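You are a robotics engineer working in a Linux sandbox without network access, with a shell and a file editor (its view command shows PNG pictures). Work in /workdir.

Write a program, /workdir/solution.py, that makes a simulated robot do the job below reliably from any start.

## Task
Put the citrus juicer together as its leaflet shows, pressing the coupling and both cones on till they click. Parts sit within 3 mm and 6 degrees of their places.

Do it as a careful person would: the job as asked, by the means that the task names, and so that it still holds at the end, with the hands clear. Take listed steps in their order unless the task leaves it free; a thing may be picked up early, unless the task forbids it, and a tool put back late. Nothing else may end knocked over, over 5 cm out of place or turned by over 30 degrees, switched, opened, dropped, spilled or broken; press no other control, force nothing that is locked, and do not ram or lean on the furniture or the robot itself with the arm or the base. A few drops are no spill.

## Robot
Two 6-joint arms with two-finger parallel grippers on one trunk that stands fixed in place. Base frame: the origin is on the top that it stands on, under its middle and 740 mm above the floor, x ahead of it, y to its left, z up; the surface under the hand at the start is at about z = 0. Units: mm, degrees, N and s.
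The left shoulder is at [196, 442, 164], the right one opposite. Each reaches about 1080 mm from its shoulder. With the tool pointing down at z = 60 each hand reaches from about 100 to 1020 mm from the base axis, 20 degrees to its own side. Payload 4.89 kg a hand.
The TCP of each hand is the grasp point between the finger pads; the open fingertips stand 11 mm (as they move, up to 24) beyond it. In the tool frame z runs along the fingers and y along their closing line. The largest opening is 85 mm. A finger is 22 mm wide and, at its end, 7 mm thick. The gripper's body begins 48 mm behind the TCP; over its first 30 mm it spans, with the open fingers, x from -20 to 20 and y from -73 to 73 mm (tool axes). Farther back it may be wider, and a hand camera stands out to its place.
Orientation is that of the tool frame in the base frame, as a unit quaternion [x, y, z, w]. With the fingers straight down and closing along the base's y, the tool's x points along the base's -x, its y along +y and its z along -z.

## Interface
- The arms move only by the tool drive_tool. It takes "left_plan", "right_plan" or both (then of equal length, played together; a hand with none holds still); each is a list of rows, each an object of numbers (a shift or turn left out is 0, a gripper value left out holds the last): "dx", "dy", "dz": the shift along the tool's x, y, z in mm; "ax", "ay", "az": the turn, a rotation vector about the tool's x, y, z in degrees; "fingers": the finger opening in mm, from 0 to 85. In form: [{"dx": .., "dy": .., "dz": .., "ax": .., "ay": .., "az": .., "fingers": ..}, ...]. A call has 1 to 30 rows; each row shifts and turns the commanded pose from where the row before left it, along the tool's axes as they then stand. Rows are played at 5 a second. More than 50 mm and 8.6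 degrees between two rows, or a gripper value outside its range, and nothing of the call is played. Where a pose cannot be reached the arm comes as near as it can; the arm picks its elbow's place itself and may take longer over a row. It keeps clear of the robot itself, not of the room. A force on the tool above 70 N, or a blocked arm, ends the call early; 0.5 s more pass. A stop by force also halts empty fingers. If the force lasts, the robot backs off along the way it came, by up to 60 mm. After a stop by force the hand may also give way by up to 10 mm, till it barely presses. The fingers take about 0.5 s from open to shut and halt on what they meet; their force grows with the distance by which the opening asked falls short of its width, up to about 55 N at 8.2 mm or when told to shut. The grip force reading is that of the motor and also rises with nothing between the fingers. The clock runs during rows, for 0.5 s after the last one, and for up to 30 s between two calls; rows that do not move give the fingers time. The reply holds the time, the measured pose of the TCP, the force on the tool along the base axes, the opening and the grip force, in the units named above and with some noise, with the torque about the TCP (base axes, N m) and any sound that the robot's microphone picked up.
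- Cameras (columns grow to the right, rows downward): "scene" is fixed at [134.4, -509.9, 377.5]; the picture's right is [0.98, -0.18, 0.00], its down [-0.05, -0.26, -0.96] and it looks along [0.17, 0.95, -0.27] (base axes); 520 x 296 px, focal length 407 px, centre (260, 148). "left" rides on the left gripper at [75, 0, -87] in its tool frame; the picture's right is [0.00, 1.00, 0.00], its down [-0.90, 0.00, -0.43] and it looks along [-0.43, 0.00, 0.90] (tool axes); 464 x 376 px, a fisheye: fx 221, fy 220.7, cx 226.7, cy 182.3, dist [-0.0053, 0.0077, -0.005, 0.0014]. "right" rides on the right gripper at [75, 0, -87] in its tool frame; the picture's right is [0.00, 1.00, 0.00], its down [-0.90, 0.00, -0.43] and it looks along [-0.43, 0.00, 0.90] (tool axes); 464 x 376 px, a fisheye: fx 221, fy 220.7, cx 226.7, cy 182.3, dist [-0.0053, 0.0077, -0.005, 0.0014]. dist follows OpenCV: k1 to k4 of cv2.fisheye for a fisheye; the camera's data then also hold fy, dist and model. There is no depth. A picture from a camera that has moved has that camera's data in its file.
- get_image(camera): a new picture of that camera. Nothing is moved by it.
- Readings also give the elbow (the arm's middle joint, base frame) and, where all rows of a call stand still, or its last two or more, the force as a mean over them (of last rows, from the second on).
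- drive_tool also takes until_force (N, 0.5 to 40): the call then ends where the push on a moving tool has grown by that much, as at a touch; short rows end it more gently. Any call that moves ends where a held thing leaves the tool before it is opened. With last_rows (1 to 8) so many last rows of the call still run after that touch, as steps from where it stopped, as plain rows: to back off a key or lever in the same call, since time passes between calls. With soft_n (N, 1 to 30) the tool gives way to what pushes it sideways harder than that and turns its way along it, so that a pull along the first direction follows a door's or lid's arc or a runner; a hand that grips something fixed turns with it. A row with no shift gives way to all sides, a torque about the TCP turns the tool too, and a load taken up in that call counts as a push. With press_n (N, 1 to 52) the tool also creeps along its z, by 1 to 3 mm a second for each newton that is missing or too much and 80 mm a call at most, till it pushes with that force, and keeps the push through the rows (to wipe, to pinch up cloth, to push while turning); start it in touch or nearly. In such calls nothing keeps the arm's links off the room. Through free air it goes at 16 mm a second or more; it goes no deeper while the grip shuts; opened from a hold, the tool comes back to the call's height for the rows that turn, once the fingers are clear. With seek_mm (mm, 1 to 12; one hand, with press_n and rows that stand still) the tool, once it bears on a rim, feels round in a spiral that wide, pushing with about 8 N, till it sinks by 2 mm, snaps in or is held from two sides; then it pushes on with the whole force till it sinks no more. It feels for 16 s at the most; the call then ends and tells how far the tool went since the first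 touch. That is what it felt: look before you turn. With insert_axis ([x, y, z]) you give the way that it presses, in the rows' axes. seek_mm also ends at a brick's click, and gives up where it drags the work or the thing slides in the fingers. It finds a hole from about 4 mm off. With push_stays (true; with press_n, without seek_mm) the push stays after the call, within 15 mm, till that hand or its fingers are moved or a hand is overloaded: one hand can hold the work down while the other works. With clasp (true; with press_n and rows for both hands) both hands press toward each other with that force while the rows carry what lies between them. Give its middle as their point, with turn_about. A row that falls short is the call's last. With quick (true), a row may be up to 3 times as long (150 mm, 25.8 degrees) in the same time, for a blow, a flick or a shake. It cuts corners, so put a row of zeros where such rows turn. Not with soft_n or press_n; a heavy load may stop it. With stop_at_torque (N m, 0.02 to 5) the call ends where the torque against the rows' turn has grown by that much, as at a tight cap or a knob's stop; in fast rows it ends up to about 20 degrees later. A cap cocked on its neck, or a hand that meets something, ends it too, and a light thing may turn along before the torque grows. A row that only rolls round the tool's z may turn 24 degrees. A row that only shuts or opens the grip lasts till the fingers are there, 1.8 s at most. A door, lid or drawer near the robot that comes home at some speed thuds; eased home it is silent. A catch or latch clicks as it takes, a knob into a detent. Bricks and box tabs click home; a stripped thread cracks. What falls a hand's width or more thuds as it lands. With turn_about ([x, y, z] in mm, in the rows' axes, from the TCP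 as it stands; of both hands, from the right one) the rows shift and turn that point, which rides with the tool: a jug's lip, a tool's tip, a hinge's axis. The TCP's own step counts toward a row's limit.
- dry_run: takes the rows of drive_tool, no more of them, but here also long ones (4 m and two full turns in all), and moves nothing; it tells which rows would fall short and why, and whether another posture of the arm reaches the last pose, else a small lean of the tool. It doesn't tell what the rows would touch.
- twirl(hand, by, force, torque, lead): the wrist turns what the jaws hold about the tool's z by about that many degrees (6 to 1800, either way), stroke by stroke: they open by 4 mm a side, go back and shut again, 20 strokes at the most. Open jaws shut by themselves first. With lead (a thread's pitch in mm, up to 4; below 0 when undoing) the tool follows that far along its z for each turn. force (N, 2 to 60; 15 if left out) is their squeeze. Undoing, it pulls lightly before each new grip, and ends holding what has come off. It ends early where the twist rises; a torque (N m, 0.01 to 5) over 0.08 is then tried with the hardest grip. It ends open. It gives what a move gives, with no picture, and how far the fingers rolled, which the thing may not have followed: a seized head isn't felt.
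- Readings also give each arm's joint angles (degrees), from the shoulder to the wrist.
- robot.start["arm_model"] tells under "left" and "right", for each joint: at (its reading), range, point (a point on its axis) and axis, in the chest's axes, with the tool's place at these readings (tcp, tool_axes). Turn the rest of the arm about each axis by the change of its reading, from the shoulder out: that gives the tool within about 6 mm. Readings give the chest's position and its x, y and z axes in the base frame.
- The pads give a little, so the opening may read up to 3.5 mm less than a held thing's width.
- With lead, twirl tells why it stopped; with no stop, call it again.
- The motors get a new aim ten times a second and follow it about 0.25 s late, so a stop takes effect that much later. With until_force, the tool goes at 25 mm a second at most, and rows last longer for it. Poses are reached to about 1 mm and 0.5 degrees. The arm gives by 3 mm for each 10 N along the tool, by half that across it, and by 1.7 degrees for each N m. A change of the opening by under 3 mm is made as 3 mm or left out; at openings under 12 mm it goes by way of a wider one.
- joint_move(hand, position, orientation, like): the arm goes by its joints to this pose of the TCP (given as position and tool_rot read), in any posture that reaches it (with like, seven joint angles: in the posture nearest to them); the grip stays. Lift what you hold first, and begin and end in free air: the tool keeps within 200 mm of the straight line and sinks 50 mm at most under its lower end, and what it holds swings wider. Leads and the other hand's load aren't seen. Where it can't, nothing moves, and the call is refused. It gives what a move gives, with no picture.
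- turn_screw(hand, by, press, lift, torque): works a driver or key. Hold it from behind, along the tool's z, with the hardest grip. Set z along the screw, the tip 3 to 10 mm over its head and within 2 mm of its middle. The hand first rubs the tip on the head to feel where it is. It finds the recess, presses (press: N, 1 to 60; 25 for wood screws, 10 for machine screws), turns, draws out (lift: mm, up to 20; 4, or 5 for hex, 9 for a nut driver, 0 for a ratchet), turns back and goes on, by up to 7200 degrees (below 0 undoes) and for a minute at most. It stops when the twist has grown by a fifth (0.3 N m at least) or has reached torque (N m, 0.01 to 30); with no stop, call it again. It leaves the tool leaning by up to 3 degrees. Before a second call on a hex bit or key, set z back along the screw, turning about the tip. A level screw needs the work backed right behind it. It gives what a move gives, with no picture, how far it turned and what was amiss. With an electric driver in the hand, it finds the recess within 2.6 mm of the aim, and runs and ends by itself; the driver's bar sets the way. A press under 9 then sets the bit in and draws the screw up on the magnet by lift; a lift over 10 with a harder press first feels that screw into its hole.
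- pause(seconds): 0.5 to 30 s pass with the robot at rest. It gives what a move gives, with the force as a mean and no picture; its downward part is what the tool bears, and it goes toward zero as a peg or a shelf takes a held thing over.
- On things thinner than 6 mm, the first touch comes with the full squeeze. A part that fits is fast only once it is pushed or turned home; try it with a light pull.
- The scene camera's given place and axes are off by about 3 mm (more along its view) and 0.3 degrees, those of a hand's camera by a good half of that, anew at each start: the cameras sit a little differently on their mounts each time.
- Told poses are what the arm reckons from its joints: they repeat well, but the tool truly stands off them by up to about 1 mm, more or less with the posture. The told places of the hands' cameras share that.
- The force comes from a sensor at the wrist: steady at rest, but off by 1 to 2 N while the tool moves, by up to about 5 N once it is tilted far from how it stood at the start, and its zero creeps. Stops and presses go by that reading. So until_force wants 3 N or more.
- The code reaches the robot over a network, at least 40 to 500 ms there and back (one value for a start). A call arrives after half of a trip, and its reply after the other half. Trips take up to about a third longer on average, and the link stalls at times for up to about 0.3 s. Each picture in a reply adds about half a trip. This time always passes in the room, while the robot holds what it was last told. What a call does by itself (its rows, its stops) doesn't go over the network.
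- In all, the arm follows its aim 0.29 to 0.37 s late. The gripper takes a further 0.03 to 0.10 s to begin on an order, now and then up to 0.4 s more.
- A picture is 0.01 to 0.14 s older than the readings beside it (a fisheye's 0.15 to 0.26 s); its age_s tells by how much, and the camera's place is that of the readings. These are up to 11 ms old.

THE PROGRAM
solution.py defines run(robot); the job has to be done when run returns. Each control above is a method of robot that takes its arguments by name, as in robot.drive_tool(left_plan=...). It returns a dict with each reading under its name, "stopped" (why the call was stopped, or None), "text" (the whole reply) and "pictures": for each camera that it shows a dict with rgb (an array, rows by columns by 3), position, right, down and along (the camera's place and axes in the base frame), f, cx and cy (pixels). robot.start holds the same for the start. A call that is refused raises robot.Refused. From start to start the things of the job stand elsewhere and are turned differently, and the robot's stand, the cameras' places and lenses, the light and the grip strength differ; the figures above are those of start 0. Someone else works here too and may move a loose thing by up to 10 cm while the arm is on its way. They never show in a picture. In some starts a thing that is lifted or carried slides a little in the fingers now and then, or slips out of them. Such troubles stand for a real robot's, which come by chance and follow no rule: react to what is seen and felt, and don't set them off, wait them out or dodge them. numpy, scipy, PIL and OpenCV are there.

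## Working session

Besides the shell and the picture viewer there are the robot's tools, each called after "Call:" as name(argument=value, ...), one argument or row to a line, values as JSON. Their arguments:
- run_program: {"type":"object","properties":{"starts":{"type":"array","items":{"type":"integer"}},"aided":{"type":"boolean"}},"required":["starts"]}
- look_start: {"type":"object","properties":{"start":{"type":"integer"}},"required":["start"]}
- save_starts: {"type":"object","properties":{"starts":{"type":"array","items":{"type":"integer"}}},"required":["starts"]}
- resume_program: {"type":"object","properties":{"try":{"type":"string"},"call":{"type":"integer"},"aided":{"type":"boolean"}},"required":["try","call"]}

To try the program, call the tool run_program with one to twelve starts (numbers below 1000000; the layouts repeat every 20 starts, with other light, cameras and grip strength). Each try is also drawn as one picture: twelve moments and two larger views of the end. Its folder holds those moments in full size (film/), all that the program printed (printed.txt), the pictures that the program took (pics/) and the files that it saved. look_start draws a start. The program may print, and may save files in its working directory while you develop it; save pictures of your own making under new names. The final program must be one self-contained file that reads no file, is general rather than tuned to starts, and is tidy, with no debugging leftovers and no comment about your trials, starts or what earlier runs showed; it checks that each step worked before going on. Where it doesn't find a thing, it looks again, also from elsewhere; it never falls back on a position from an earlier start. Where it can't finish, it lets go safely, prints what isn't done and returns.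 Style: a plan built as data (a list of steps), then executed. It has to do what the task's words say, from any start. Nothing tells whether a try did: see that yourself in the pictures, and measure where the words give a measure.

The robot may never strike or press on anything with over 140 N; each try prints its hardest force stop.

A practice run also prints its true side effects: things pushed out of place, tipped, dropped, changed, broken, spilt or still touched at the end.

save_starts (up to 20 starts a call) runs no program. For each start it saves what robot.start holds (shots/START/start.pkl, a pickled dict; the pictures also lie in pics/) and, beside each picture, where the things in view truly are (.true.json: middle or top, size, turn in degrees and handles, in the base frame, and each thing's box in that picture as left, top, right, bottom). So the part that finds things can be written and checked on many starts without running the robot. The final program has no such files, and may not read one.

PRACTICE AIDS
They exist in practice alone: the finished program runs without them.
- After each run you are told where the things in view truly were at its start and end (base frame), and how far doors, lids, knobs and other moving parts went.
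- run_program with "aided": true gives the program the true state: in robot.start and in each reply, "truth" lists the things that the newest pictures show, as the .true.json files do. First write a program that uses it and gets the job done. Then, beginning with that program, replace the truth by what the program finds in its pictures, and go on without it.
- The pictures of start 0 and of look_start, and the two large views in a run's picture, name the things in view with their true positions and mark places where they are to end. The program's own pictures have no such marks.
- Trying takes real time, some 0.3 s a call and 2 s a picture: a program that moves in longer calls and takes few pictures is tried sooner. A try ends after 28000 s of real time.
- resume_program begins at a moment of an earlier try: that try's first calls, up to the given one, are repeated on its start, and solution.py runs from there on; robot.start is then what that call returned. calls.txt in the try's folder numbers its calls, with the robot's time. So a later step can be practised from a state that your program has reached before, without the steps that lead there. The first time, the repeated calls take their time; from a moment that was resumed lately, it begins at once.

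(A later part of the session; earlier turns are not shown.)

```bash
cd /workdir && cat dev/job.py
```

```text
class Held(NamedTuple):
    hand: str
    part: Part
    grasp: Grasps


class Job(Eyes):
    def __init__(self, robot):
        super().__init__(robot)
        self.lost, self.corrections = set(), []
        self.clicks_before = 0

    def approach(self, part):
        """Brings a hand over the part until the plan and what the camera sees there agree."""
        for _ in range(6):
            if part in KEYS:
                self.orient(KEYS[part][0])
            self.orient(part)
            carry, planned = self.choose(part), self.where[part]
            tool = compose(planned, carry.grasp.tools)
            self.spread(carry.hand, carry.grasp.opening)
            self.reach(carry.hand, raised(tool, 45, 45), [tool])
            self.locate(carry.hand, part)
            still_fits = self.worth(carry.hand, part, self.where[part], carry.grasp.only(None))[0] > -np.inf
            if still_fits and part in self.oriented and max(apart(planned, self.where[part])) < 10:
                return carry
        raise Trouble(f"the {part.name} keeps moving")

    def pick(self, part):
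        hand, grasp, goal, to_seat = self.approach(part)
        self.line(hand, raised(compose(self.where[part], grasp.tools), 45))
        if not self.track(part, self.look(hand)):
            raise Trouble(f"the {part.name} has moved")
        pose = self.where[part]
        tool = compose(pose, grasp.tools)
        self.line(hand, raised(tool, 36))
        self.feel(hand, tool, 4)
        miss = (self.pose(hand)[0] - tool[0]) @ tool[1]
        if np.linalg.norm(miss) < 3:
            self.grip(hand, 0)
        if abs(self.gap(hand) - grasp.width) > 3.5:
            self.grip(hand, grasp.opening)
            self.shift(hand, 80, 20)
            self.forget_turn(part)
            if is_perched(part, pose):
                self.lost.add(part)
                self.give_up(hand, tool)
            self.locate(hand, part)
            if part is SPINDLE and apart(pose, self.where[part])[0] < 3:
                self.search(part, pose[0])
            raise Trouble(f"the fingers didn't get hold of the {part.name}")
        grasp = grasp._replace(tools=compose(grasp.tools, (miss * [1, 0, 1], np.eye(3))))
        balls = balls_of(part)
        self.loads[hand] = np.column_stack([(balls[:, :3] - grasp.tools[0]) @ grasp.tools[1], balls[:, 3]])
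        self.held = Held(hand, part, grasp)
        del self.room.posts[part]
        self.shift(hand, 32, 8)
        self.shift(hand, 78, 26)
        self.check_hold()
        return goal, to_seat

    def holds(self):
        return self.gap(self.held.hand) > self.held.grasp.width - 4

    def check_hold(self):
        if not self.holds():
            raise Trouble(f"the {self.held.part.name} slipped out of the fingers")

    def let_go(self, pose):
        hand, part, grasp = self.held
        toppled, aim = is_toppled(part, self.where[part]), self.aims[hand]
        self.loads[hand], self.held = (), None
        self.note(part, pose)
        self.clues.pop(part, None)
        if toppled:
            self.lost.add(part)
        if toppled and part is RING:
            # From its edge the ring falls toward the hand, which has to be gone before the ring starts to roll.
            self.follow(hand, [aim, aim, *straight(aim, raised(aim, 0, 88), 45)], grasp.width + 8)
        else:
            self.grip(hand, grasp.width + 8)
        if toppled and part is not RING:
            self.line(hand, raised(aim, 0, 55), 6)
        self.shift(hand, 45, 12)

    def set_down(self, rest):
        hand, part, grasp = self.held
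        tool = compose(rest, grasp.tools)
        self.reach(hand, raised(tool, 110), [tool])
        self.line(hand, raised(tool, 25), 25)
        self.feel(hand, raised(tool, -4), 2)
        self.check_hold()
        self.let_go(rest)

    def put_back(self):
        """Empties the hand: sets its part down on a free place, or notes where it fell."""
        hand, part, grasp = self.held
        self.grip(hand, 0)
        pose = compose(self.pose(hand), inverse(grasp.tools))
        if not self.holds():
            self.loads[hand], self.held = (), None
            self.where[part] = pose
            self.lost.add(part)
            self.grip(hand, grasp.width + 8)
            return self.shift(hand, 50, 12)
        if self.room.from_things(pose[0][None, None], 0)[0] < 0:
            self.shift(hand, 90, 10)
        rests = [rest for spot in self.spots(part, self.where[part][0])[:60] for rest in self.resting_poses(part, spot)]
        if part is COUPLING:
            rests += [standing(*middle_of(part, rest)[:2], yaw_of(rest)) for rest in rests]
        if part is SPINDLE:
            holder = self.where[HOLDER]
            rests = [standing(*holder[0][:2], yaw_of(holder) + yaw, HOLDER_FLOOR) for yaw in range(0, 360, 60)] + rests
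        for rest in rests:
            if self.worth(hand, part, rest, grasp.only(None))[0] > -np.inf:
                return self.set_down(rest)
        raise Trouble(f"there is no place to put the {part.name} down")

    def retrieve(self, part):
        """Finds a part that has fallen: in the seat or the holder under it, or else on the bench."""
        fell = self.where[part][0]
        self.forget_turn(part)
        if part.lies:
            self.may_lie.add(part)
        if part is SPINDLE and math.dist(fell[:2], self.where[HOLDER][0][:2]) < 5:
            self.take_note(HOLDER, self.where[HOLDER])
        elif part is SPINDLE and math.dist(fell[:2], self.where[BASE][0][:2]) < 5:
            self.note(part, standing(*self.where[BASE][0][:2], yaw_of(self.where[part]), part.seat))
        else:
            self.search(part, fell)

    def push(self, hand, limit, zero, depth):
        """Presses down in short steps, giving way to the side, until something clicks or the force reaches the limit."""
        clicks, lowest = self.clicks, self.pose(hand)[0][2] - depth
        for _ in range(int(limit / 3 + depth)):
            force = self.force(hand) - zero
            if self.clicks > clicks or force[2] > limit or self.pose(hand)[0][2] < lowest:
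                break
            position, axes = self.aims[hand]
            if self.follow(hand, [(position + np.append(0.1 * force[:2], -min(limit / 4, 1.5)), axes)]):
                break
        self.follow(hand, straight(self.aims[hand], raised(self.pose(hand), 0.2), 5))

    def sink(self, tool, zero):
        """Lowers the held part until it bears on something; returns how far it is short of its seat."""
        hand, part, _ = self.held
        for may_wiggle in (part is SPINDLE, False):
            if (short := self.lower(tool)) > 1.5:
                self.push(hand, min(part.bears, 10), zero, short + 1)
            short = self.pose(hand)[0][2] - tool[0][2]
            if not may_wiggle or short < part.entered:
                return short
            self.wiggle()

    def lower(self, tool):
        hand, part, _ = self.held
        position, axes = self.aims[hand]
        self.feel(hand, (np.append(position[:2], tool[0][2] - 4), axes), min(part.bears / 4, 2.5))
        self.check_hold()
        return self.pose(hand)[0][2] - tool[0][2]

    def wiggle(self):
        """Turns the spindle to and fro under a light push until its hexagon drops in."""
        hand, _, grasp = self.held
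        start = self.pose(hand)
        spindle = compose(raised(start, -2), inverse(grasp.tools))
        for angle in (5, 10, 0, -5, -10, -16, -22, -28, -34, -20, -6, 8, 16, 22, 28, 34, 17, 0):
            pose = compose((spindle[0], rz(angle) @ spindle[1]), grasp.tools)
            if self.slack(hand, self.arms[hand].joints(*pose), self.gap(hand), skip=self.fitted)[0] > -3:
                self.line(hand, pose)
            if self.pose(hand)[0][2] < start[0][2] - 1.2:
                break

    def slide(self, tool):
        """How far the held part has slid down in the fingers, felt by touching it down on the rim beside its seat."""
        hand, part, _ = self.held
        depth = part.entry - part.seat
        self.shift(hand, depth + 2, 5)
        self.line(hand, (self.aims[hand][0] + 4 * unit(tool[1][:, 1]), tool[1]))
        return max(self.lower(tool) - depth, 0)

    def tap_about(self, tool, zero):
        """Taps the held part down at places ever farther from the aim until it goes in."""
        hand, part, _ = self.held
        rim = self.pose(hand)[0][2]
        for count in range(part not in (RING, COVER), 45):
            level = self.pose(hand)[0][2]
            rim = level if level < rim - 12 else max(rim, level)
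            above = max(rim, tool[0][2] + part.entry - part.seat) + 2
            spot = tool[0] + 0.5 * math.sqrt(count) * rz(137.5 * count)[:, 0]
            stops = [(self.aims[hand][0], above)] * 2 + [(spot, above)] * 2 + [(spot, rim + 0.5)] + [(spot, rim - 1.3)] * 2
            self.follow(hand, [(np.append(place[:2], height), tool[1]) for place, height in stops])
            self.check_hold()
            if self.pose(hand)[0][2] < rim - 0.7 and self.sink(tool, zero) < part.entered:
                break
        return self.pose(hand)[0][2] - tool[0][2]

    def insert(self, seat):
        """Puts the held part into its seat."""
        hand, part, grasp = self.held
        host = self.stand_in(BASE)
        if not self.sight(host, [hand], seat[1] @ grasp.tools[1]):
            self.search(host, self.where[host][0])
        if np.linalg.norm((self.where[host][0] - seat[0])[:2]) > 10:
            raise Trouble("the juicer has moved")
        middle = self.where[host][0][:2]
        seat = np.append(middle + np.clip((self.where[BASE][0][:2] - middle) / 2, -0.6, 0.6), part.seat), seat[1]
        tool = compose(seat, grasp.tools)
        clear = max(done.seat + done.height for done in self.fitted) + 14 - part.seat
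        self.reach(hand, raised(tool, max(clear, 70)), [tool])
        self.line(hand, raised(tool, clear), 25)
        self.settle(hand)
        self.check_hold()
        zero = self.force(hand)
        self.line(hand, raised(tool, clear - 2))
        self.feel(hand, raised(tool, part.entry - part.seat + 4), 4)
        short = self.sink(tool, zero)
        if part in (RING, COVER) and short > 3:
            tool = raised(tool, self.slide(tool))
            short = self.pose(hand)[0][2] - tool[0][2]
        if short > part.entered:
            short = self.tap_about(tool, zero)
        if part.click_at and self.clicks == self.clicks_before and short < part.entered:
            self.push(hand, part.bears, zero, short + 6)
        if not -3.5 < short < (part.entered if part.click_at else min(part.entered, 7.5 if part in (SPINDLE, PITCHER) else 4)):
            self.line(hand, raised(self.pose(hand), clear + 20 - short), 10)
            raise Trouble(f"the {part.name} didn't go in")
        self.let_go((seat[0], compose(self.pose(hand), inverse(grasp.tools))[1] if part is SPINDLE else seat[1]))

    def press_home(self, part):
        """Presses on the part's top with the fingertips until it clicks."""
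        gap, height = part.click_at
        hand, tool = self.best_tool(part, upright_grasps((0, 0, height), range(0, 360, 15), part.leans, gap, False))
        tool = compose(self.where[part], tool)
        self.spread(hand, gap)
        self.reach(hand, raised(tool, 45), [tool])
        self.settle(hand)
        zero, clicks = self.force(hand), self.clicks
        self.line(hand, raised(tool, 18))
        self.feel(hand, raised(tool, -4), 2.5)
        self.push(hand, 55, zero, 12)
        self.grip(hand, gap + 10)
        self.shift(hand, 45)
        if self.clicks == clicks:
            raise Trouble(f"the {part.name} didn't click")

    def twist(self, part):
        """By how much a seated part has to be turned to agree with the part that sets its turn."""
        return wrap(yaw_of(self.where[KEYS[part][0]]) - yaw_of(self.where[part]))

    def straighten(self, part, play):
        """Turns a seated part toward its place, with its handle or tab between the open fingers."""
        def turns():
            angle = np.clip(self.twist(part), -25, 25)
            return [*np.linspace(0, angle + math.copysign(math.degrees(play / radius), angle), 12), angle]

        radius, height, width = LEVERS[part]
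        forks = upright_grasps((radius, 0, height), (0, 180), (0, 10, 20, 30, 40), width + 9, False)
        hand, fork = self.best_tool(part, forks, turns()[::11])
        self.spread(hand, forks.width)
        self.reach(hand, raised(compose(self.where[part], fork), 60), [compose(self.where[part], fork)])
        self.track(part, self.look(hand))
        position, axes = self.where[part]
        arc = [compose((position, axes @ rz(angle)), fork) for angle in turns()]
        self.line(hand, raised(arc[0], 30))
        if not self.feel(hand, arc[0], 4) and not self.follow(hand, arc[1:], until_force=8):
            self.note(part, (position, axes @ rz(turns()[-1])))
        self.shift(hand, 60, 15)

    def check_seat(self, part):
        """Looks whether the part sits in the juicer; one that is a little off is set anew."""
        seat = self.where[part]
        view = self.sight(part)
        if view is None:
            self.lost.add(part)
        if view is None or not is_seated(part, self.where[part]):
            raise Trouble(f"the {part.name} isn't in its seat")
        distance, angle = apart(seat, self.where[part])
        if not part.click_at and max(distance - 3.5, angle - 5) > 1.5 * self.corrections.count(part):
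            self.corrections.append(part)
            raise Trouble(f"the {part.name} sits askew")

    def persist(self, attempt, part=None):
        """Repeats an attempt till it reports success; after a mishap the hand is emptied and the part found again."""
        for _ in range(16):
            try:
                if self.held:
                    self.put_back()
                if part in self.lost:
                    self.retrieve(part)
                    self.lost.remove(part)
                if attempt(part):
                    self.dead_ends, self.room.berth = {hand: [] for hand in HANDS}, BERTH
                    return
            except Trouble as trouble:
                print(f"Trying again: {trouble}.")
        raise Trouble("all tries have failed")

    def try_to_move(self, part):
        self.set_down(self.pick(part)[0])
        return True

    def make_way(self, part):
        """Moves loose parts away from one that they hem in; where that isn't enough, the hand may pass closer by things."""
        self.keep_free = [self.where[part][0]]
        while not self.picks(part) and (other := self.neighbour(part)):
            self.persist(self.try_to_move, other)
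        self.keep_free = []
        if not self.picks(part):
            self.room.berth = 0.0

    def try_to_bring(self, part):
        if self.ahead(part).picks(part):
            return True
        self.make_way(part)
        if not self.picks(part):
            return True
        self.try_to_move(part)
        return False

    def try_to_fit(self, part):
        def clicked():
            return part.click_at and self.clicks > self.clicks_before and is_seated(part, self.where[part])

        if not clicked():
            self.make_way(part)
            goal, to_seat = self.pick(part)
            if not to_seat:
                self.set_down(goal)
                return False
            self.clicks_before = self.clicks
            self.insert(goal)
        if part.click_at and not clicked():
            self.press_home(part)
        self.check_seat(part)
        return True

    def try_to_rise(self, _):
        for hand in HANDS:
            if self.pose(hand)[0][2] < 260:
                self.travel(hand, raised(self.pose(hand), 260 - self.pose(hand)[0][2]))
        return True

    def gather(self):
        """Moves the parts that the growing juicer would cut off from the arms."""
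        self.orient(BASE)
        for part in BULKY:
            self.persist(self.try_to_bring, part)

    def fit(self, part):
        self.clicks_before = self.clicks
        self.persist(self.try_to_fit, part)
        self.fitted.append(part)
        if part is COUPLING:
            self.forget_turn(part)

    def align(self, part):
        """Measures how a seated part is turned and corrects it; where that fails, it says so and lets the job go on."""
        for attempt in range(10):
            try:
                self.orient_anew(part)
                self.orient(KEYS[part][0])
                if abs(self.twist(part)) < 3 + 0.2 * attempt:
                    return
                self.straighten(part, 4.5 + min(0.7 * attempt, 2))
            except Trouble as trouble:
                print(f"Trying again: {trouble}.")
                if part is self.fitted[-1] and attempt in (1, 5):
                    self.fit(self.fitted.pop())
        print(f"Not done: the {part.name} is still turned by {abs(self.twist(part)):.0f} degrees.")

    def stand_clear(self):
        self.persist(self.try_to_rise)


PLAN = [
    ("find the parts", Job.survey),
    ("bring the parts within reach", Job.gather),
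    ("press the drive coupling onto the motor base", Job.fit, COUPLING),
    ("put the drive spindle into the coupling", Job.fit, SPINDLE),
    ("set the juice pitcher on the base", Job.fit, PITCHER),
    ("turn the pitcher's handle to its side of the base", Job.align, PITCHER),
    ("hang the pulp basket into the pitcher", Job.fit, BASKET),
    ("see that the handle has stayed there", Job.align, PITCHER),
    ("lay the pulp control ring into the basket", Job.fit, RING),
    ("turn the ring's tab toward the handle", Job.align, RING),
    ("press the lime cone onto the spindle", Job.fit, LIME),
    ("press the lemon cone onto the lime cone", Job.fit, LEMON),
    ("check the handle once more", Job.align, PITCHER),
    ("check the tab once more", Job.align, RING),
    ("put the dust cover on", Job.fit, COVER),
]


def run(robot):
    job = Job(robot)
    left = list(PLAN)
    try:
        while left:
            _, step, *arguments = left[0]
            step(job, *arguments)
            left.pop(0)
    except (Trouble, robot.Refused) as trouble:
        print(f"Stopped: {trouble}.")
    try:
        job.stand_clear()
    except (Trouble, robot.Refused) as trouble:
        print(f"The hands aren't clear: {trouble}.")
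    for words, *_ in left:
        print(f"Not done: {words}.")
```

```bash
cd /workdir && cat dev/aid.py dev/exp.py dev/exp_lean.py dev/pz.sh dev/ends.py && cat /tmp/l1.py && ./mk.sh
```

```text
# ---------------- development logging (not part of the final program)
import pickle,sys,traceback,time as _time
class Dev(Job):
    def __init__(s,robot):
        super().__init__(robot); s.T={}; s.shots=[]; s.seen=set(); s.truth(robot.start); s.depth=0; s.stack=[]
    def say(s,*a): print('%4.0f'%s.state['time_s'],' '*s.depth,*a)
    def truth(s,r):
        s.seen={t['name'] for t in r.get('truth') or []}
        for t in r.get('truth') or []: s.T[t['name']]=t
    def listen(s,r):
        if r.get('heard'): s.say('heard',r['heard'])
        if r.get('stopped') and 'as much as was asked' not in r['stopped']: s.say('STOPPED',r['stopped'][:170])
        if r.get('pictures'): s.truth(r)
        return super().listen(r)
    def look(s,h):
        v=super().look(h)
        s.shots.append(dict(tag=' '.join(s.stack),hand=h,pic=s.latest[h][0],mount=s.mounts[h],shown=np.packbits(v.shown),truth=dict(s.T),seen=s.seen,fitted=[p.name for p in s.fitted],
            where={p.name:q for p,q in s.where.items()},held=s.held and (s.held[1].name,s.held[2].tools),state={k:v for k,v in s.state.items() if k not in('pictures','truth','text')}))
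        s.say('look',len(s.shots)-1,h[0],v.camera[0].round())
        return v
    def err(s,part):
        q=s.where.get(part)
        if q is None: return ''
        m=middle_of(part,q); out='at %s yaw %.0f%s'%(m.round(1),yaw_of(q),' lying' if is_lying(q) else '')
        if TN[part] in s.seen:
            t=truepose(s.T,part); d=m-middle_of(part,t); a=wrap(yaw_of(q)-yaw_of(t))
            out+=' ERR %s yaw %.0f tilt %s'%(d.round(1),a,s.T[TN[part]]['tilt'])
        return out
    def follow(s,h,poses,fingers=None,**o):
        r=super().follow(h,poses,fingers,**o)
        if s.stack and s.stack[-1].split(':')[0] in('push','tap_about','wiggle','sink'): s.say('.',s.pose(h)[0].round(1),s.force(h),s.gap(h))
        return r
    def grip(s,h,g):
        super().grip(h,g); s.say('grip',h[0],g,'->',s.gap(h),s.pose(h)[0].round(1),s.force(h))
    def route(s,h,*a):
        r=super().route(h,*a)
        if r is None: s.say('NOROUTE',h,np.round(a[0]),np.round(a[1]),s.margins(h,[a[0],a[1]],s.gap(h),s.loads[h]).round().tolist(),'other',s.joints(s.other(h)))
        return r
    def in_reach(s,*a):
        r=super().in_reach(*a)
        if not r: s.say('OUT OF REACH')
        return r
    def choose(s,part):
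        c=super().choose(part); t=compose(s.where[part],c.grasp.tools)
        s.say('choose',c.hand,'seat' if c.to_seat else 'stage %s'%c.goal[0].round(),'lean %.0f'%math.degrees(math.acos(min(1,-t[1][2,2]))),'w',c.grasp.width); return c
def _wrap(name,after=None):
    f=getattr(Job,name)
    def g(s,*a,**k):
        part=next((x for x in a if isinstance(x,Part)),None) or (s.held and name in('insert','put_back','set_down') and s.held.part) or None
        if not after: s.say(name,part.name if part else '')
        s.stack.append(name+(':'+part.name.split()[-2 if part in (LIME,LEMON) else -1] if part else '')); s.depth+=1
        try: r=f(s,*a,**k)
        finally: s.stack.pop(); s.depth-=1
        if after: s.say(name,part.name if part else '',after(s,part,r,a))
        return r
    setattr(Dev,name,g)
for n in 'fit gather pick insert press_home put_back set_down retrieve search check_seat push wiggle tap_about examine align straighten'.split(): _wrap(n)
_scores=[]
_fit=fit
def fit(*a,**k):
    r=_fit(*a,**k); _scores.append(round(float(r[1]),2)); return r
_rf=refine_freely
Dev.free=0
def refine_freely(*a):
    r=_rf(*a); Dev.free=round(max(Dev.free,float(r[1])),2); return r
_fp=Job.find_perched
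def _fp2(s,part): Dev.free=0; return _fp(s,part)
Job.find_perched=_fp2
_wrap('track',lambda s,p,r,a:f'{r} {_scores[-1]} '+s.err(p))
_wrap('find',lambda s,p,r,a:f'{r} '+s.err(p))
_wrap('find_perched',lambda s,p,r,a:f'{r} {_scores[-1:]} {s.free} '+s.err(p)+' z-axis %s'%s.where[p][1][:,2].round(2)+' TRUE %s %s'%(s.T[TN[p]]['centre'],s.T[TN[p]]['tilt']))
_wrap('orient_anew',lambda s,p,r,a:s.err(p))
_wrap('orient',lambda s,p,r,a:f'{r} '+s.err(p))
_wrap('read_coupling',lambda s,p,r,a:f'{_scores[-3:]} {COUPLING in s.oriented} '+s.err(COUPLING))
_wrap('calibrate',lambda s,p,r,a:f'{_scores[-1]} {s.mounts[a[0]].round(1)}')
_wrap('slide',lambda s,p,r,a:'%.1f'%r)
_wrap('sink',lambda s,p,r,a:'short %.1f'%r)
_wrap('inspect',lambda s,p,r,a:'' if r else 'NO VANTAGE')
_wrap('survey',lambda s,p,r,a:f'wall {s.room.wall} leaflet {s.room.leaflet}')
_wrap('make_room',lambda s,p,r,a:'' if r else 'NO ROOM')
_say=Dev.say
Dev.say=lambda s,*a:None if a[0] in('make_room','inspect') and not a[-1] else _say(s,*a)
def devrun(robot,body):
    out=sys.stdout; sys.stdout=open('log.txt','w',buffering=1); np.set_printoptions(suppress=True,linewidth=200)
    job=Dev(robot); t0=_time.process_time()
    try: body(job); print('DONE')
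    except Trouble as e: print('TROUBLE',e)
    except Exception: print(traceback.format_exc())
    finally:
        print('cpu %.0f'%(_time.process_time()-t0)); pickle.dump(job.shots,open('shots.pkl','wb')); sys.stdout=out
def whole(job):
    try:
        for _,step,*a in PLAN: getattr(job,step.__name__)(*a)
    finally: job.stand_clear()
def run(robot): devrun(robot,whole)

def true_slant(job,part,views):
    t=job.T[TN[part]]; c=np.array(t['centre'],float)
    if t['tilt']<4: return standing(c[0],c[1],0,0 if c[2]<20 else part.seat),1
    P=[(c-part.height/2*R[:,2],R) for az in range(0,360,6) for R in [rz(az)@ry(t['tilt'])@rz(180)]]
    sc=[match([v.blurred for v in views],LOOKS[part].outlines,p)[0] for p in P]
    return max([refine_freely(part,views,P[i],job.random) for i in np.argsort(sc)[-3:]]+[(P[np.argmax(sc)],match(views,LOOKS[part].outlines,P[np.argmax(sc)])[0])],key=lambda e:e[1])
def body(job):
    seed=int(job.robot.start['pictures']['scene']['rgb'].astype(int).sum()); rng=np.random.default_rng(seed)
    for _,step,*a in PLAN[:5]: getattr(job,step.__name__)(*a)
    part=BASKET
    def drop(_):
        job.make_way(part); goal,to_seat=job.pick(part)
        if not to_seat: job.set_down(goal); return False
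        hand,_,grasp=job.held
        tool=compose(goal,grasp.tools)
        for _ in range(30):
            off=rng.uniform(50,115)*rz(rng.uniform(0,360))[:,0]+UP*rng.uniform(40,100); t=(tool[0]+off,tool[1])
            if job.slack(hand,job.arms[hand].joints(*t),job.gap(hand),job.loads[hand])[0]>0: break
        job.reach(hand,t); job.grip(hand,grasp.width+8); job.say('DROPPED',off.round()); job.put_back(); return True
    def aided(p,near):
        if p is not part: return Job.search(job,p,near)
        job.room.posts[part]=[(*near[:2],130,150)]; job.stack.append('LEAN')
        views=job.look_round(near*[1,1,0]+circle(80,40),(220,300)); job.stack.pop()
        pose,sc=true_slant(job,part,views); job.shots[-1]['lean']=(pose,near,len(views)); t=job.T[TN[part]]
        job.say('LANDED',t['centre'],'tilt',t['tilt'],'from fall %.0f'%math.dist(near[:2],t['centre'][:2]),'score %.2f'%sc,'err',(middle_of(part,pose)-t['centre']).round(1),'toward',round(wrap(heading_of(pose[1][:,2])-heading_of(pose[0]-job.where[BASE][0]))))
        job.note(part,pose)
    job.search=aided
    for k in range(6): job.persist(drop,part)
def run(robot): devrun(robot,body)
#!/bin/bash
for d in /workdir/runs/$1_start*; do echo "=== ${d##*start}"; grep -E "DROP|find_perched|Trying|TROUBLE|Error|DONE|STOPPED|File|heard.*thud" $d/log.txt | grep -v "again: dropped" | sed -E 's/ +/ /g; s/ERR.*z-axis/z/; s/find_perched/FP/; s/Trying again: /! /; s/pulp (control )?|drive |juice |dust | cone//g' | cut -c1-150 | uniq | awk -v n=${2:-14} 'NR<=n || /TROUBLE|DONE|Error/'; done
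exec(open('/workdir/dev/env.py').read())
for run in map(int,sys.argv[1:]):
  for s,S in allshots(run):
    L=open(f'/workdir/runs/{run:03d}_start{s}/log.txt').read()
    if 'DONE' not in L: continue
    T=S[-1]['truth']; P={p:truepose(T,p) for p in ORDER}; b=P[BASE]
    d=lambda p,q:math.dist(P[p][0][:2],P[q][0][:2])
    print(run,'%4d'%s,'to base:',*['%s %.1f'%(p.name.split()[-2 if p in(LIME,LEMON) else -1][:4],d(p,BASE)) for p in (PITCHER,BASKET,RING,LEMON,COVER)],'| parent: b %.1f r %.1f c %.1f'%(d(BASKET,PITCHER),d(RING,BASKET),d(COVER,BASKET)),
      '| yaw p-b %d r-p %d r-b %d'%(wrap(yaw_of(P[PITCHER])-yaw_of(b)),wrap(yaw_of(P[RING])-yaw_of(P[PITCHER])),wrap(yaw_of(P[RING])-yaw_of(b))),'tilts',[T[TN[p]]['tilt'] for p in ORDER[1:]])
exec(open('/workdir/dev/env.py').read())
CASES=[]
for s,S in allshots(39):
    for i,x in enumerate(S):
        if 'lean' in x:
            pose,near,n=x['lean']; t=x['truth']['pulp basket']
            CASES.append(dict(s=s,i=i,pose=pose,near=near,views=[NV(y) for y in S[i-n+1:i+1]],t=t,base=x['where']['motor base'],shots=S[i-n+1:i+1]))
1923 solution.py
```

Call:
run_program(
  starts=[310,307,311,352,353,354,355,356,357,358,359,340],
  aided=true,
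)

```text
start 310: the program ran to its end; ended at 591 s after 430 calls; force stops 0; side effects: none; picture: runs/040_start310/film.png
truly, at the start (base frame, mm): juicer motor base middle [395.0, 120.0, 37.0], turned 77.0 degrees; drive spindle middle [242.0, 199.0, 31.0], turned -91.0 degrees; juice pitcher middle [432.0, 272.0, 30.0], turned -1.0 degrees; pulp basket middle [435.0, -71.0, 13.0], turned 89.0 degrees; pulp control ring middle [451.0, -234.0, 12.0], turned 105.0 degrees; dust cover middle [461.0, 427.0, 32.0], turned 179.0 degrees; drive coupling middle [238.0, -104.0, 11.0], turned 171.0 degrees; lime cone middle [506.0, 80.0, 17.0], turned 95.0 degrees; lemon cone middle [275.0, 49.0, 23.0], turned 97.0 degrees; citrus juicer leaflet middle [640.0, 100.0, 133.0], turned -90.0 degrees; spindle holder middle [242.0, 199.0, 9.0], turned -91.0 degrees
truly, at the end (base frame, mm): juicer motor base middle [384.0, 53.0, 37.0], turned 75.0 degrees; juice pitcher middle [386.0, 62.0, 92.0], turned 76.0 degrees; pulp basket middle [384.0, 53.0, 119.0], turned 90.0 degrees; pulp control ring middle [383.0, 53.0, 121.0], turned 75.0 degrees; dust cover middle [383.0, 54.0, 157.0], turned 179.0 degrees; lemon cone middle [384.0, 53.0, 142.0], turned 112.0 degrees; citrus juicer leaflet middle [640.0, 100.0, 133.0], turned -90.0 degrees; spindle holder middle [242.0, 199.0, 9.0], turned -91.0 degrees

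start 307: the program ran to its end; ended at 641 s after 477 calls; force stops 0; side effects: none; picture: runs/040_start307/film.png
truly, at the start (base frame, mm): juicer motor base middle [141.0, 146.0, 37.0], turned -168.0 degrees; drive spindle middle [347.0, 231.0, 31.0], turned -84.0 degrees; juice pitcher middle [364.0, 86.0, 30.0], turned -169.0 degrees; pulp basket middle [531.0, -238.0, 13.0], turned -76.0 degrees; pulp control ring middle [146.0, -30.0, 12.0], turned -35.0 degrees; dust cover middle [485.0, 412.0, 32.0], turned 14.0 degrees; drive coupling middle [428.0, -42.0, 11.0], turned 83.0 degrees; lime cone middle [342.0, -93.0, 17.0], turned -154.0 degrees; lemon cone middle [319.0, 357.0, 23.0], turned -117.0 degrees; citrus juicer leaflet middle [633.0, 74.0, 133.0], turned -89.0 degrees; spindle holder middle [347.0, 231.0, 9.0], turned -84.0 degrees
truly, at the end (base frame, mm): juicer motor base middle [141.0, 146.0, 37.0], turned -168.0 degrees; drive spindle middle [141.0, 146.0, 103.0], turned -81.0 degrees; juice pitcher middle [131.0, 144.0, 92.0], turned -169.0 degrees; pulp basket middle [141.0, 147.0, 119.0], turned -76.0 degrees; pulp control ring middle [140.0, 146.0, 121.0], turned -170.0 degrees; dust cover middle [140.0, 146.0, 157.0], turned 14.0 degrees; drive coupling middle [141.0, 146.0, 77.0], turned -81.0 degrees; lemon cone middle [141.0, 146.0, 142.0], turned -102.0 degrees; spindle holder middle [347.0, 231.0, 9.0], turned -84.0 degrees

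start 311: the program ran to its end; ended at 893 s after 536 calls; force stops 0; side effects: none; picture: runs/040_start311/film.png
truly, at the start (base frame, mm): juicer motor base middle [206.0, 319.0, 37.0], turned 163.0 degrees; drive spindle middle [177.0, 478.0, 31.0], turned -72.0 degrees; juice pitcher middle [378.0, 569.0, 30.0], turned -2.0 degrees; pulp basket middle [388.0, 187.0, 13.0], turned 103.0 degrees; pulp control ring middle [99.0, 160.0, 12.0], turned 177.0 degrees; dust cover middle [172.0, 703.0, 32.0], turned -117.0 degrees; drive coupling middle [264.0, 198.0, 11.0], turned 158.0 degrees; lime cone middle [437.0, 402.0, 17.0], turned -149.0 degrees; lemon cone middle [345.0, 443.0, 23.0], turned -62.0 degrees; brass thumb nut middle [276.0, -125.0, 8.0], turned -90.0 degrees; brass thumb nut middle [221.0, -125.0, 8.0], turned -90.0 degrees; stand post middle [226.0, -197.0, 51.0], turned -90.0 degrees; glass vase middle [391.0, -255.0, 50.0], turned -90.0 degrees
truly, at the end (base frame, mm): juicer motor base middle [206.0, 319.0, 37.0], turned 163.0 degrees; drive spindle middle [207.0, 319.0, 103.0], turned -60.0 degrees; juice pitcher middle [197.0, 322.0, 92.0], turned 164.0 degrees; pulp basket middle [207.0, 320.0, 119.0], turned 98.0 degrees; pulp control ring middle [206.0, 320.0, 121.0], turned 164.0 degrees; dust cover middle [206.0, 320.0, 157.0], turned -117.0 degrees; lime cone middle [207.0, 319.0, 133.0], turned -148.0 degrees; lemon cone middle [207.0, 319.0, 142.0], turned -16.0 degrees; spindle holder middle [177.0, 478.0, 9.0], turned -72.0 degrees; citrus juicer leaflet middle [590.0, 400.0, 133.0], turned -90.0 degrees

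start 352: the program ran to its end; ended at 604 s after 444 calls; force stops 0; side effects: none; picture: runs/040_start352/film.png
truly, at the start (base frame, mm): juicer motor base middle [344.0, 52.0, 37.0], turned -55.0 degrees; drive spindle middle [316.0, 193.0, 31.0], turned -106.0 degrees; juice pitcher middle [456.0, 275.0, 30.0], turned 0.0 degrees; pulp basket middle [561.0, -189.0, 13.0], turned -87.0 degrees; pulp control ring middle [267.0, -250.0, 12.0], turned 81.0 degrees; dust cover middle [264.0, 388.0, 32.0], turned -62.0 degrees; drive coupling middle [280.0, 268.0, 11.0], turned 10.0 degrees; lime cone middle [493.0, 41.0, 17.0], turned 92.0 degrees; lemon cone middle [224.0, 191.0, 23.0], turned -112.0 degrees; citrus juicer leaflet middle [644.0, 112.0, 133.0], turned -91.0 degrees; spindle holder middle [316.0, 193.0, 9.0], turned -106.0 degrees
truly, at the end (base frame, mm): juicer motor base middle [354.0, -25.0, 37.0], turned -46.0 degrees; juice pitcher middle [362.0, -33.0, 92.0], turned -46.0 degrees; pulp basket middle [354.0, -26.0, 119.0], turned -86.0 degrees; pulp control ring middle [354.0, -27.0, 121.0], turned -45.0 degrees; dust cover middle [353.0, -26.0, 157.0], turned -62.0 degrees; lemon cone middle [354.0, -25.0, 142.0], turned -110.0 degrees; citrus juicer leaflet middle [644.0, 112.0, 133.0], turned -91.0 degrees; spindle holder middle [316.0, 193.0, 9.0], turned -106.0 degrees; brass thumb nut middle [326.0, -425.0, 8.0], turned -90.0 degrees; brass thumb nut middle [271.0, -425.0, 8.0], turned -90.0 degrees

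start 353: the program ran to its end; ended at 573 s after 381 calls; force stops 0; side effects: none; picture: runs/040_start353/film.png
truly, at the start (base frame, mm): juicer motor base middle [410.0, 100.0, 37.0], turned 78.0 degrees; drive spindle middle [263.0, 168.0, 31.0], turned -77.0 degrees; juice pitcher middle [409.0, 310.0, 30.0], turned 8.0 degrees; pulp basket middle [452.0, -113.0, 13.0], turned -87.0 degrees; pulp control ring middle [233.0, -225.0, 12.0], turned 55.0 degrees; dust cover middle [581.0, 425.0, 32.0], turned 174.0 degrees; drive coupling middle [298.0, -27.0, 11.0], turned 138.0 degrees; lime cone middle [227.0, -58.0, 17.0], turned 89.0 degrees; lemon cone middle [214.0, 58.0, 23.0], turned 63.0 degrees; citrus juicer leaflet middle [640.0, 100.0, 133.0], turned -90.0 degrees; spindle holder middle [263.0, 168.0, 9.0], turned -77.0 degrees
truly, at the end (base frame, mm): juicer motor base middle [410.0, 100.0, 37.0], turned 78.0 degrees; juice pitcher middle [413.0, 110.0, 92.0], turned 78.0 degrees; pulp basket middle [410.0, 101.0, 119.0], turned -87.0 degrees; pulp control ring middle [410.0, 101.0, 121.0], turned 76.0 degrees; dust cover middle [410.0, 101.0, 157.0], turned 174.0 degrees; lemon cone middle [410.0, 100.0, 142.0], turned 93.0 degrees; citrus juicer leaflet middle [640.0, 100.0, 133.0], turned -90.0 degrees; spindle holder middle [263.0, 168.0, 9.0], turned -77.0 degrees

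start 354: the program ran to its end; ended at 520 s after 396 calls; force stops 0; side effects: none; picture: runs/040_start354/film.png
truly, at the start (base frame, mm): juicer motor base middle [410.0, 485.0, 37.0], turned 53.0 degrees; drive spindle middle [277.0, 487.0, 31.0], turned -91.0 degrees; juice pitcher middle [408.0, 679.0, 30.0], turned 11.0 degrees; pulp basket middle [432.0, 277.0, 13.0], turned -176.0 degrees; pulp control ring middle [245.0, 201.0, 12.0], turned -53.0 degrees; dust cover middle [415.0, 837.0, 32.0], turned 77.0 degrees; drive coupling middle [412.0, 156.0, 11.0], turned -141.0 degrees; lime cone middle [259.0, 311.0, 17.0], turned 21.0 degrees; lemon cone middle [289.0, 827.0, 23.0], turned 133.0 degrees; spindle holder middle [277.0, 487.0, 9.0], turned -91.0 degrees; citrus juicer leaflet middle [646.0, 494.0, 133.0], turned -92.0 degrees; glass vase middle [441.0, -155.0, 50.0], turned -90.0 degrees; glass vase middle [361.0, -155.0, 50.0], turned -90.0 degrees; brass thumb nut middle [326.0, -25.0, 8.0], turned -90.0 degrees; stand post middle [276.0, -97.0, 51.0], turned -90.0 degrees; glass vase middle [494.0, -230.0, 50.0], turned -90.0 degrees
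truly, at the end (base frame, mm): juicer motor base middle [410.0, 485.0, 37.0], turned 53.0 degrees; juice pitcher middle [416.0, 494.0, 92.0], turned 54.0 degrees; pulp basket middle [411.0, 485.0, 119.0], turned -176.0 degrees; pulp control ring middle [411.0, 486.0, 121.0], turned 54.0 degrees; dust cover middle [410.0, 485.0, 157.0], turned 76.0 degrees; lemon cone middle [411.0, 485.0, 142.0], turned 133.0 degrees; spindle holder middle [277.0, 487.0, 9.0], turned -91.0 degrees; citrus juicer leaflet middle [646.0, 494.0, 133.0], turned -92.0 degrees

start 355: the program ran to its end; ended at 807 s after 457 calls; force stops 0; side effects: none; picture: runs/040_start355/film.png
truly, at the start (base frame, mm): juicer motor base middle [354.0, 190.0, 37.0], turned -95.0 degrees; drive spindle middle [309.0, 315.0, 31.0], turned -92.0 degrees; juice pitcher middle [416.0, 432.0, 30.0], turned 96.0 degrees; pulp basket middle [383.0, -44.0, 13.0], turned 175.0 degrees; pulp control ring middle [145.0, 44.0, 12.0], turned 25.0 degrees; dust cover middle [223.0, 527.0, 32.0], turned -22.0 degrees; drive coupling middle [257.0, 187.0, 11.0], turned 63.0 degrees; lime cone middle [485.0, 84.0, 17.0], turned 73.0 degrees; lemon cone middle [480.0, 286.0, 23.0], turned -59.0 degrees; citrus juicer leaflet middle [642.0, 174.0, 133.0], turned -91.0 degrees; spindle holder middle [309.0, 315.0, 9.0], turned -92.0 degrees
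truly, at the end (base frame, mm): juicer motor base middle [373.0, 112.0, 37.0], turned -94.0 degrees; juice pitcher middle [372.0, 102.0, 92.0], turned -94.0 degrees; pulp basket middle [374.0, 112.0, 119.0], turned 174.0 degrees; pulp control ring middle [374.0, 111.0, 121.0], turned -94.0 degrees; dust cover middle [374.0, 111.0, 157.0], turned -22.0 degrees; lemon cone middle [374.0, 112.0, 142.0], turned 1.0 degrees; citrus juicer leaflet middle [642.0, 174.0, 133.0], turned -91.0 degrees; spindle holder middle [309.0, 315.0, 9.0], turned -92.0 degrees

start 356: the program ran to its end; ended at 600 s after 402 calls; force stops 0; side effects: none; picture: runs/040_start356/film.png
truly, at the start (base frame, mm): juicer motor base middle [402.0, 395.0, 37.0], turned 64.0 degrees; drive spindle middle [259.0, 546.0, 31.0], turned -83.0 degrees; juice pitcher middle [435.0, 566.0, 30.0], turned -10.0 degrees; pulp basket middle [441.0, 194.0, 13.0], turned -89.0 degrees; pulp control ring middle [272.0, 116.0, 12.0], turned -82.0 degrees; dust cover middle [334.0, 759.0, 32.0], turned -105.0 degrees; drive coupling middle [259.0, 327.0, 11.0], turned -89.0 degrees; lime cone middle [152.0, 289.0, 17.0], turned -48.0 degrees; lemon cone middle [208.0, 414.0, 23.0], turned -17.0 degrees; brass thumb nut middle [326.0, -125.0, 8.0], turned -90.0 degrees; spindle holder middle [259.0, 546.0, 9.0], turned -83.0 degrees; brass thumb nut middle [271.0, -125.0, 8.0], turned -90.0 degrees; stand post middle [276.0, -197.0, 51.0], turned -90.0 degrees; glass vase middle [361.0, -255.0, 50.0], turned -90.0 degrees; glass vase middle [441.0, -255.0, 50.0], turned -90.0 degrees; stand post middle [276.0, -253.0, 51.0], turned -90.0 degrees
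truly, at the end (base frame, mm): juicer motor base middle [402.0, 395.0, 37.0], turned 64.0 degrees; juice pitcher middle [407.0, 404.0, 92.0], turned 66.0 degrees; pulp basket middle [403.0, 396.0, 119.0], turned -88.0 degrees; pulp control ring middle [403.0, 396.0, 121.0], turned 65.0 degrees; dust cover middle [402.0, 396.0, 157.0], turned -105.0 degrees; lemon cone middle [403.0, 396.0, 142.0], turned -77.0 degrees; citrus juicer leaflet middle [642.0, 390.0, 133.0], turned -90.0 degrees; spindle holder middle [259.0, 546.0, 9.0], turned -83.0 degrees

start 357: the program ran to its end; ended at 993 s after 563 calls; force stops 0; side effects: none; picture: runs/040_start357/film.png
truly, at the start (base frame, mm): juicer motor base middle [407.0, 391.0, 37.0], turned 45.0 degrees; drive spindle middle [273.0, 550.0, 31.0], turned -87.0 degrees; juice pitcher middle [438.0, 620.0, 30.0], turned 5.0 degrees; pulp basket middle [449.0, 212.0, 13.0], turned -75.0 degrees; pulp control ring middle [265.0, 116.0, 12.0], turned -163.0 degrees; dust cover middle [135.0, 600.0, 32.0], turned 14.0 degrees; drive coupling middle [173.0, 366.0, 11.0], turned -150.0 degrees; lime cone middle [198.0, 243.0, 17.0], turned -19.0 degrees; lemon cone middle [275.0, 366.0, 23.0], turned 88.0 degrees; spindle holder middle [273.0, 549.0, 9.0], turned -87.0 degrees; brass thumb nut middle [326.0, -125.0, 8.0], turned -90.0 degrees; brass thumb nut middle [271.0, -125.0, 8.0], turned -90.0 degrees; stand post middle [276.0, -197.0, 51.0], turned -90.0 degrees
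truly, at the end (base frame, mm): juicer motor base middle [415.0, 376.0, 37.0], turned 63.0 degrees; juice pitcher middle [419.0, 385.0, 92.0], turned 63.0 degrees; pulp basket middle [415.0, 376.0, 119.0], turned -57.0 degrees; pulp control ring middle [415.0, 376.0, 121.0], turned 61.0 degrees; dust cover middle [414.0, 376.0, 157.0], turned 13.0 degrees; lemon cone middle [415.0, 376.0, 142.0], turned 60.0 degrees; citrus juicer leaflet middle [640.0, 400.0, 133.0], turned -90.0 degrees; spindle holder middle [273.0, 549.0, 9.0], turned -87.0 degrees

start 358: the program ran to its end; ended at 556 s after 432 calls; force stops 0; side effects: none; picture: runs/040_start358/film.png
truly, at the start (base frame, mm): juicer motor base middle [162.0, 151.0, 37.0], turned -25.0 degrees; drive spindle middle [332.0, 275.0, 31.0], turned -115.0 degrees; juice pitcher middle [406.0, 153.0, 30.0], turned -5.0 degrees; pulp basket middle [438.0, -63.0, 13.0], turned -167.0 degrees; pulp control ring middle [284.0, -114.0, 12.0], turned -114.0 degrees; dust cover middle [481.0, 385.0, 32.0], turned 178.0 degrees; drive coupling middle [162.0, 3.0, 11.0], turned -3.0 degrees; lime cone middle [263.0, 10.0, 17.0], turned -82.0 degrees; lemon cone middle [206.0, 299.0, 23.0], turned -174.0 degrees; citrus juicer leaflet middle [635.0, 74.0, 133.0], turned -88.0 degrees; spindle holder middle [332.0, 275.0, 9.0], turned -115.0 degrees
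truly, at the end (base frame, mm): juice pitcher middle [171.0, 147.0, 92.0], turned -24.0 degrees; pulp basket middle [163.0, 152.0, 119.0], turned -167.0 degrees; pulp control ring middle [162.0, 152.0, 121.0], turned -26.0 degrees; dust cover middle [164.0, 152.0, 157.0], turned 177.0 degrees; lemon cone middle [162.0, 152.0, 142.0], turned 170.0 degrees; spindle holder middle [332.0, 275.0, 9.0], turned -115.0 degrees

start 359: the program ran to its end; ended at 725 s after 524 calls; force stops 0; side effects: none; picture: runs/040_start359/film.png
truly, at the start (base frame, mm): juicer motor base middle [333.0, 503.0, 37.0], turned -85.0 degrees; drive spindle middle [143.0, 577.0, 31.0], turned -72.0 degrees; juice pitcher middle [356.0, 668.0, 30.0], turned -179.0 degrees; pulp basket middle [267.0, 267.0, 13.0], turned -101.0 degrees; pulp control ring middle [255.0, 106.0, 12.0], turned -120.0 degrees; dust cover middle [335.0, 863.0, 32.0], turned 103.0 degrees; drive coupling middle [463.0, 540.0, 11.0], turned 136.0 degrees; lime cone middle [228.0, 447.0, 17.0], turned 80.0 degrees; lemon cone middle [192.0, 721.0, 23.0], turned -6.0 degrees; glass vase middle [391.0, -155.0, 50.0], turned -90.0 degrees; glass vase middle [311.0, -155.0, 50.0], turned -90.0 degrees; glass vase middle [444.0, -230.0, 50.0], turned -90.0 degrees; brass thumb nut middle [276.0, -25.0, 8.0], turned -90.0 degrees; stand post middle [226.0, -97.0, 51.0], turned -90.0 degrees; brass thumb nut middle [221.0, -25.0, 8.0], turned -90.0 degrees; stand post middle [226.0, -153.0, 51.0], turned -90.0 degrees
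truly, at the end (base frame, mm): juicer motor base middle [342.0, 435.0, 37.0], turned -84.0 degrees; drive spindle middle [342.0, 435.0, 103.0], turned -45.0 degrees; juice pitcher middle [343.0, 425.0, 92.0], turned -85.0 degrees; pulp basket middle [343.0, 434.0, 119.0], turned -143.0 degrees; pulp control ring middle [342.0, 434.0, 121.0], turned -84.0 degrees; dust cover middle [335.0, 863.0, 32.0], turned 103.0 degrees; lime cone middle [228.0, 447.0, 17.0], turned 80.0 degrees; lemon cone middle [192.0, 721.0, 23.0], turned -6.0 degrees; spindle holder middle [143.0, 577.0, 9.0], turned -72.0 degrees; citrus juicer leaflet middle [598.0, 434.0, 133.0], turned -91.0 degrees

start 340: the program ran to its end; ended at 585 s after 421 calls; force stops 0; side effects: none; picture: runs/040_start340/film.png
truly, at the start (base frame, mm): juicer motor base middle [350.0, 291.0, 37.0], turned 0.0 degrees; drive spindle middle [209.0, 456.0, 31.0], turned -65.0 degrees; juice pitcher middle [445.0, 516.0, 30.0], turned 0.0 degrees; pulp basket middle [421.0, 121.0, 13.0], turned -41.0 degrees; pulp control ring middle [188.0, 322.0, 12.0], turned 35.0 degrees; dust cover middle [333.0, 731.0, 32.0], turned -39.0 degrees; drive coupling middle [384.0, 397.0, 11.0], turned -76.0 degrees; lime cone middle [289.0, 69.0, 17.0], turned -173.0 degrees; lemon cone middle [286.0, 534.0, 23.0], turned -175.0 degrees; brass thumb nut middle [326.0, -175.0, 8.0], turned -90.0 degrees; spindle holder middle [209.0, 456.0, 9.0], turned -65.0 degrees; brass thumb nut middle [271.0, -175.0, 8.0], turned -90.0 degrees; stand post middle [276.0, -247.0, 51.0], turned -90.0 degrees
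truly, at the end (base frame, mm): juicer motor base middle [350.0, 291.0, 37.0], turned 0.0 degrees; juice pitcher middle [360.0, 292.0, 92.0], turned -1.0 degrees; pulp basket middle [350.0, 292.0, 119.0], turned -41.0 degrees; pulp control ring middle [350.0, 293.0, 121.0], turned 0.0 degrees; dust cover middle [350.0, 291.0, 157.0], turned -38.0 degrees; lemon cone middle [350.0, 292.0, 142.0], turned -161.0 degrees; spindle holder middle [209.0, 456.0, 9.0], turned -65.0 degrees; citrus juicer leaflet middle [643.0, 362.0, 133.0], turned -90.0 degrees
```

```bash
cd /workdir && dev/pz.sh 040 12; python3 dev/ends.py 40
```

```text
=== 307
! the lime has moved.
DONE
=== 310
DONE
=== 311
 464 STOPPED stopped in row 6 (right hand): the held thing left the tool; the commanded pose is now the measured one
! the right arm didn't get through.
 487 FP basket False [-0.0] 0.1 at [238.8 213.9 166.3] yaw -13 z [ 0. -0.01 1. ] TRUE [303.0, 207.0, 13.0] 0
! the fingers didn't get hold of the ring.
DONE
=== 340
DONE
=== 352
! the right arm didn't get through.
DONE
=== 353
DONE
=== 354
! the cover has moved.
DONE
=== 355
! the pitcher didn't go in.
DONE
=== 356
! the coupling has moved.
DONE
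=== 357
! the juicer has moved.
DONE
=== 358
DONE
=== 359
 289 STOPPED stopped in row 4 (left hand): the held thing left the tool; the commanded pose is now the measured one
! the left arm didn't get through.
 323 STOPPED stopped in row 6 (left hand): the held thing left the tool; the commanded pose is now the measured one
! the left arm didn't get through.
 346 FP basket False [0.01] 0.16 at [394.6 318.1 192.8] yaw 0 z [ 0. -0. 1.] TRUE [387.0, 301.0, 13.0] 0
! the right arm didn't get through.
! the fingers didn't get hold of the lime.
TROUBLE all tries have failed
40  307 to base: pitc 0.8 bask 1.0 ring 1.0 lemo 0.0 cove 1.0 | parent: b 1.4 r 1.4 c 1.4 | yaw p-b -1 r-p -1 r-b -2 tilts [0, 0, 0, 0, 0, 0, 0, 0]
40  310 to base: pitc 0.3 bask 0.0 ring 1.0 lemo 0.0 cove 1.4 | parent: b 0.3 r 1.0 c 1.4 | yaw p-b 1 r-p -1 r-b 0 tilts [0, 0, 0, 0, 0, 0, 0, 0]
40  311 to base: pitc 0.4 bask 1.4 ring 1.0 lemo 1.0 cove 1.0 | parent: b 1.1 r 1.0 c 1.0 | yaw p-b 1 r-p 0 r-b 1 tilts [0, 1, 0, 0, 0, 1, 1, 0]
40  340 to base: pitc 1.3 bask 1.0 ring 2.0 lemo 1.0 cove 0.0 | parent: b 0.6 r 1.0 c 1.0 | yaw p-b -1 r-p 1 r-b 0 tilts [1, 2, 0, 0, 0, 0, 0, 0]
40  352 to base: pitc 1.9 bask 1.0 ring 2.0 lemo 0.0 cove 1.4 | parent: b 1.5 r 1.0 c 1.0 | yaw p-b 0 r-p 1 r-b 1 tilts [0, 0, 0, 0, 0, 0, 0, 0]
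40  353 to base: pitc 1.3 bask 1.0 ring 1.0 lemo 0.0 cove 1.0 | parent: b 1.1 r 0.0 c 0.0 | yaw p-b 0 r-p -2 r-b -2 tilts [0, 0, 0, 0, 0, 0, 0, 0]
40  354 to base: pitc 1.5 bask 1.0 ring 1.4 lemo 1.0 cove 0.0 | parent: b 1.5 r 1.0 c 1.0 | yaw p-b 1 r-p 0 r-b 1 tilts [0, 0, 0, 0, 0, 0, 0, 0]
40  355 to base: pitc 0.7 bask 1.0 ring 1.4 lemo 1.0 cove 1.4 | parent: b 1.5 r 1.0 c 1.0 | yaw p-b 0 r-p 0 r-b 0 tilts [0, 2, 0, 0, 0, 2, 2, 0]
40  356 to base: pitc 1.2 bask 1.4 ring 1.4 lemo 1.4 cove 1.0 | parent: b 0.6 r 0.0 c 1.0 | yaw p-b 2 r-p -1 r-b 1 tilts [0, 0, 0, 0, 0, 0, 0, 0]
40  357 to base: pitc 0.7 bask 0.0 ring 0.0 lemo 0.0 cove 1.0 | parent: b 0.7 r 0.0 c 1.0 | yaw p-b 0 r-p -2 r-b -2 tilts [0, 1, 0, 0, 0, 1, 1, 0]
40  358 to base: pitc 0.4 bask 1.4 ring 1.0 lemo 1.0 cove 2.2 | parent: b 1.3 r 1.0 c 1.0 | yaw p-b 1 r-p -2 r-b -1 tilts [0, 0, 0, 0, 0, 0, 0, 0]
```

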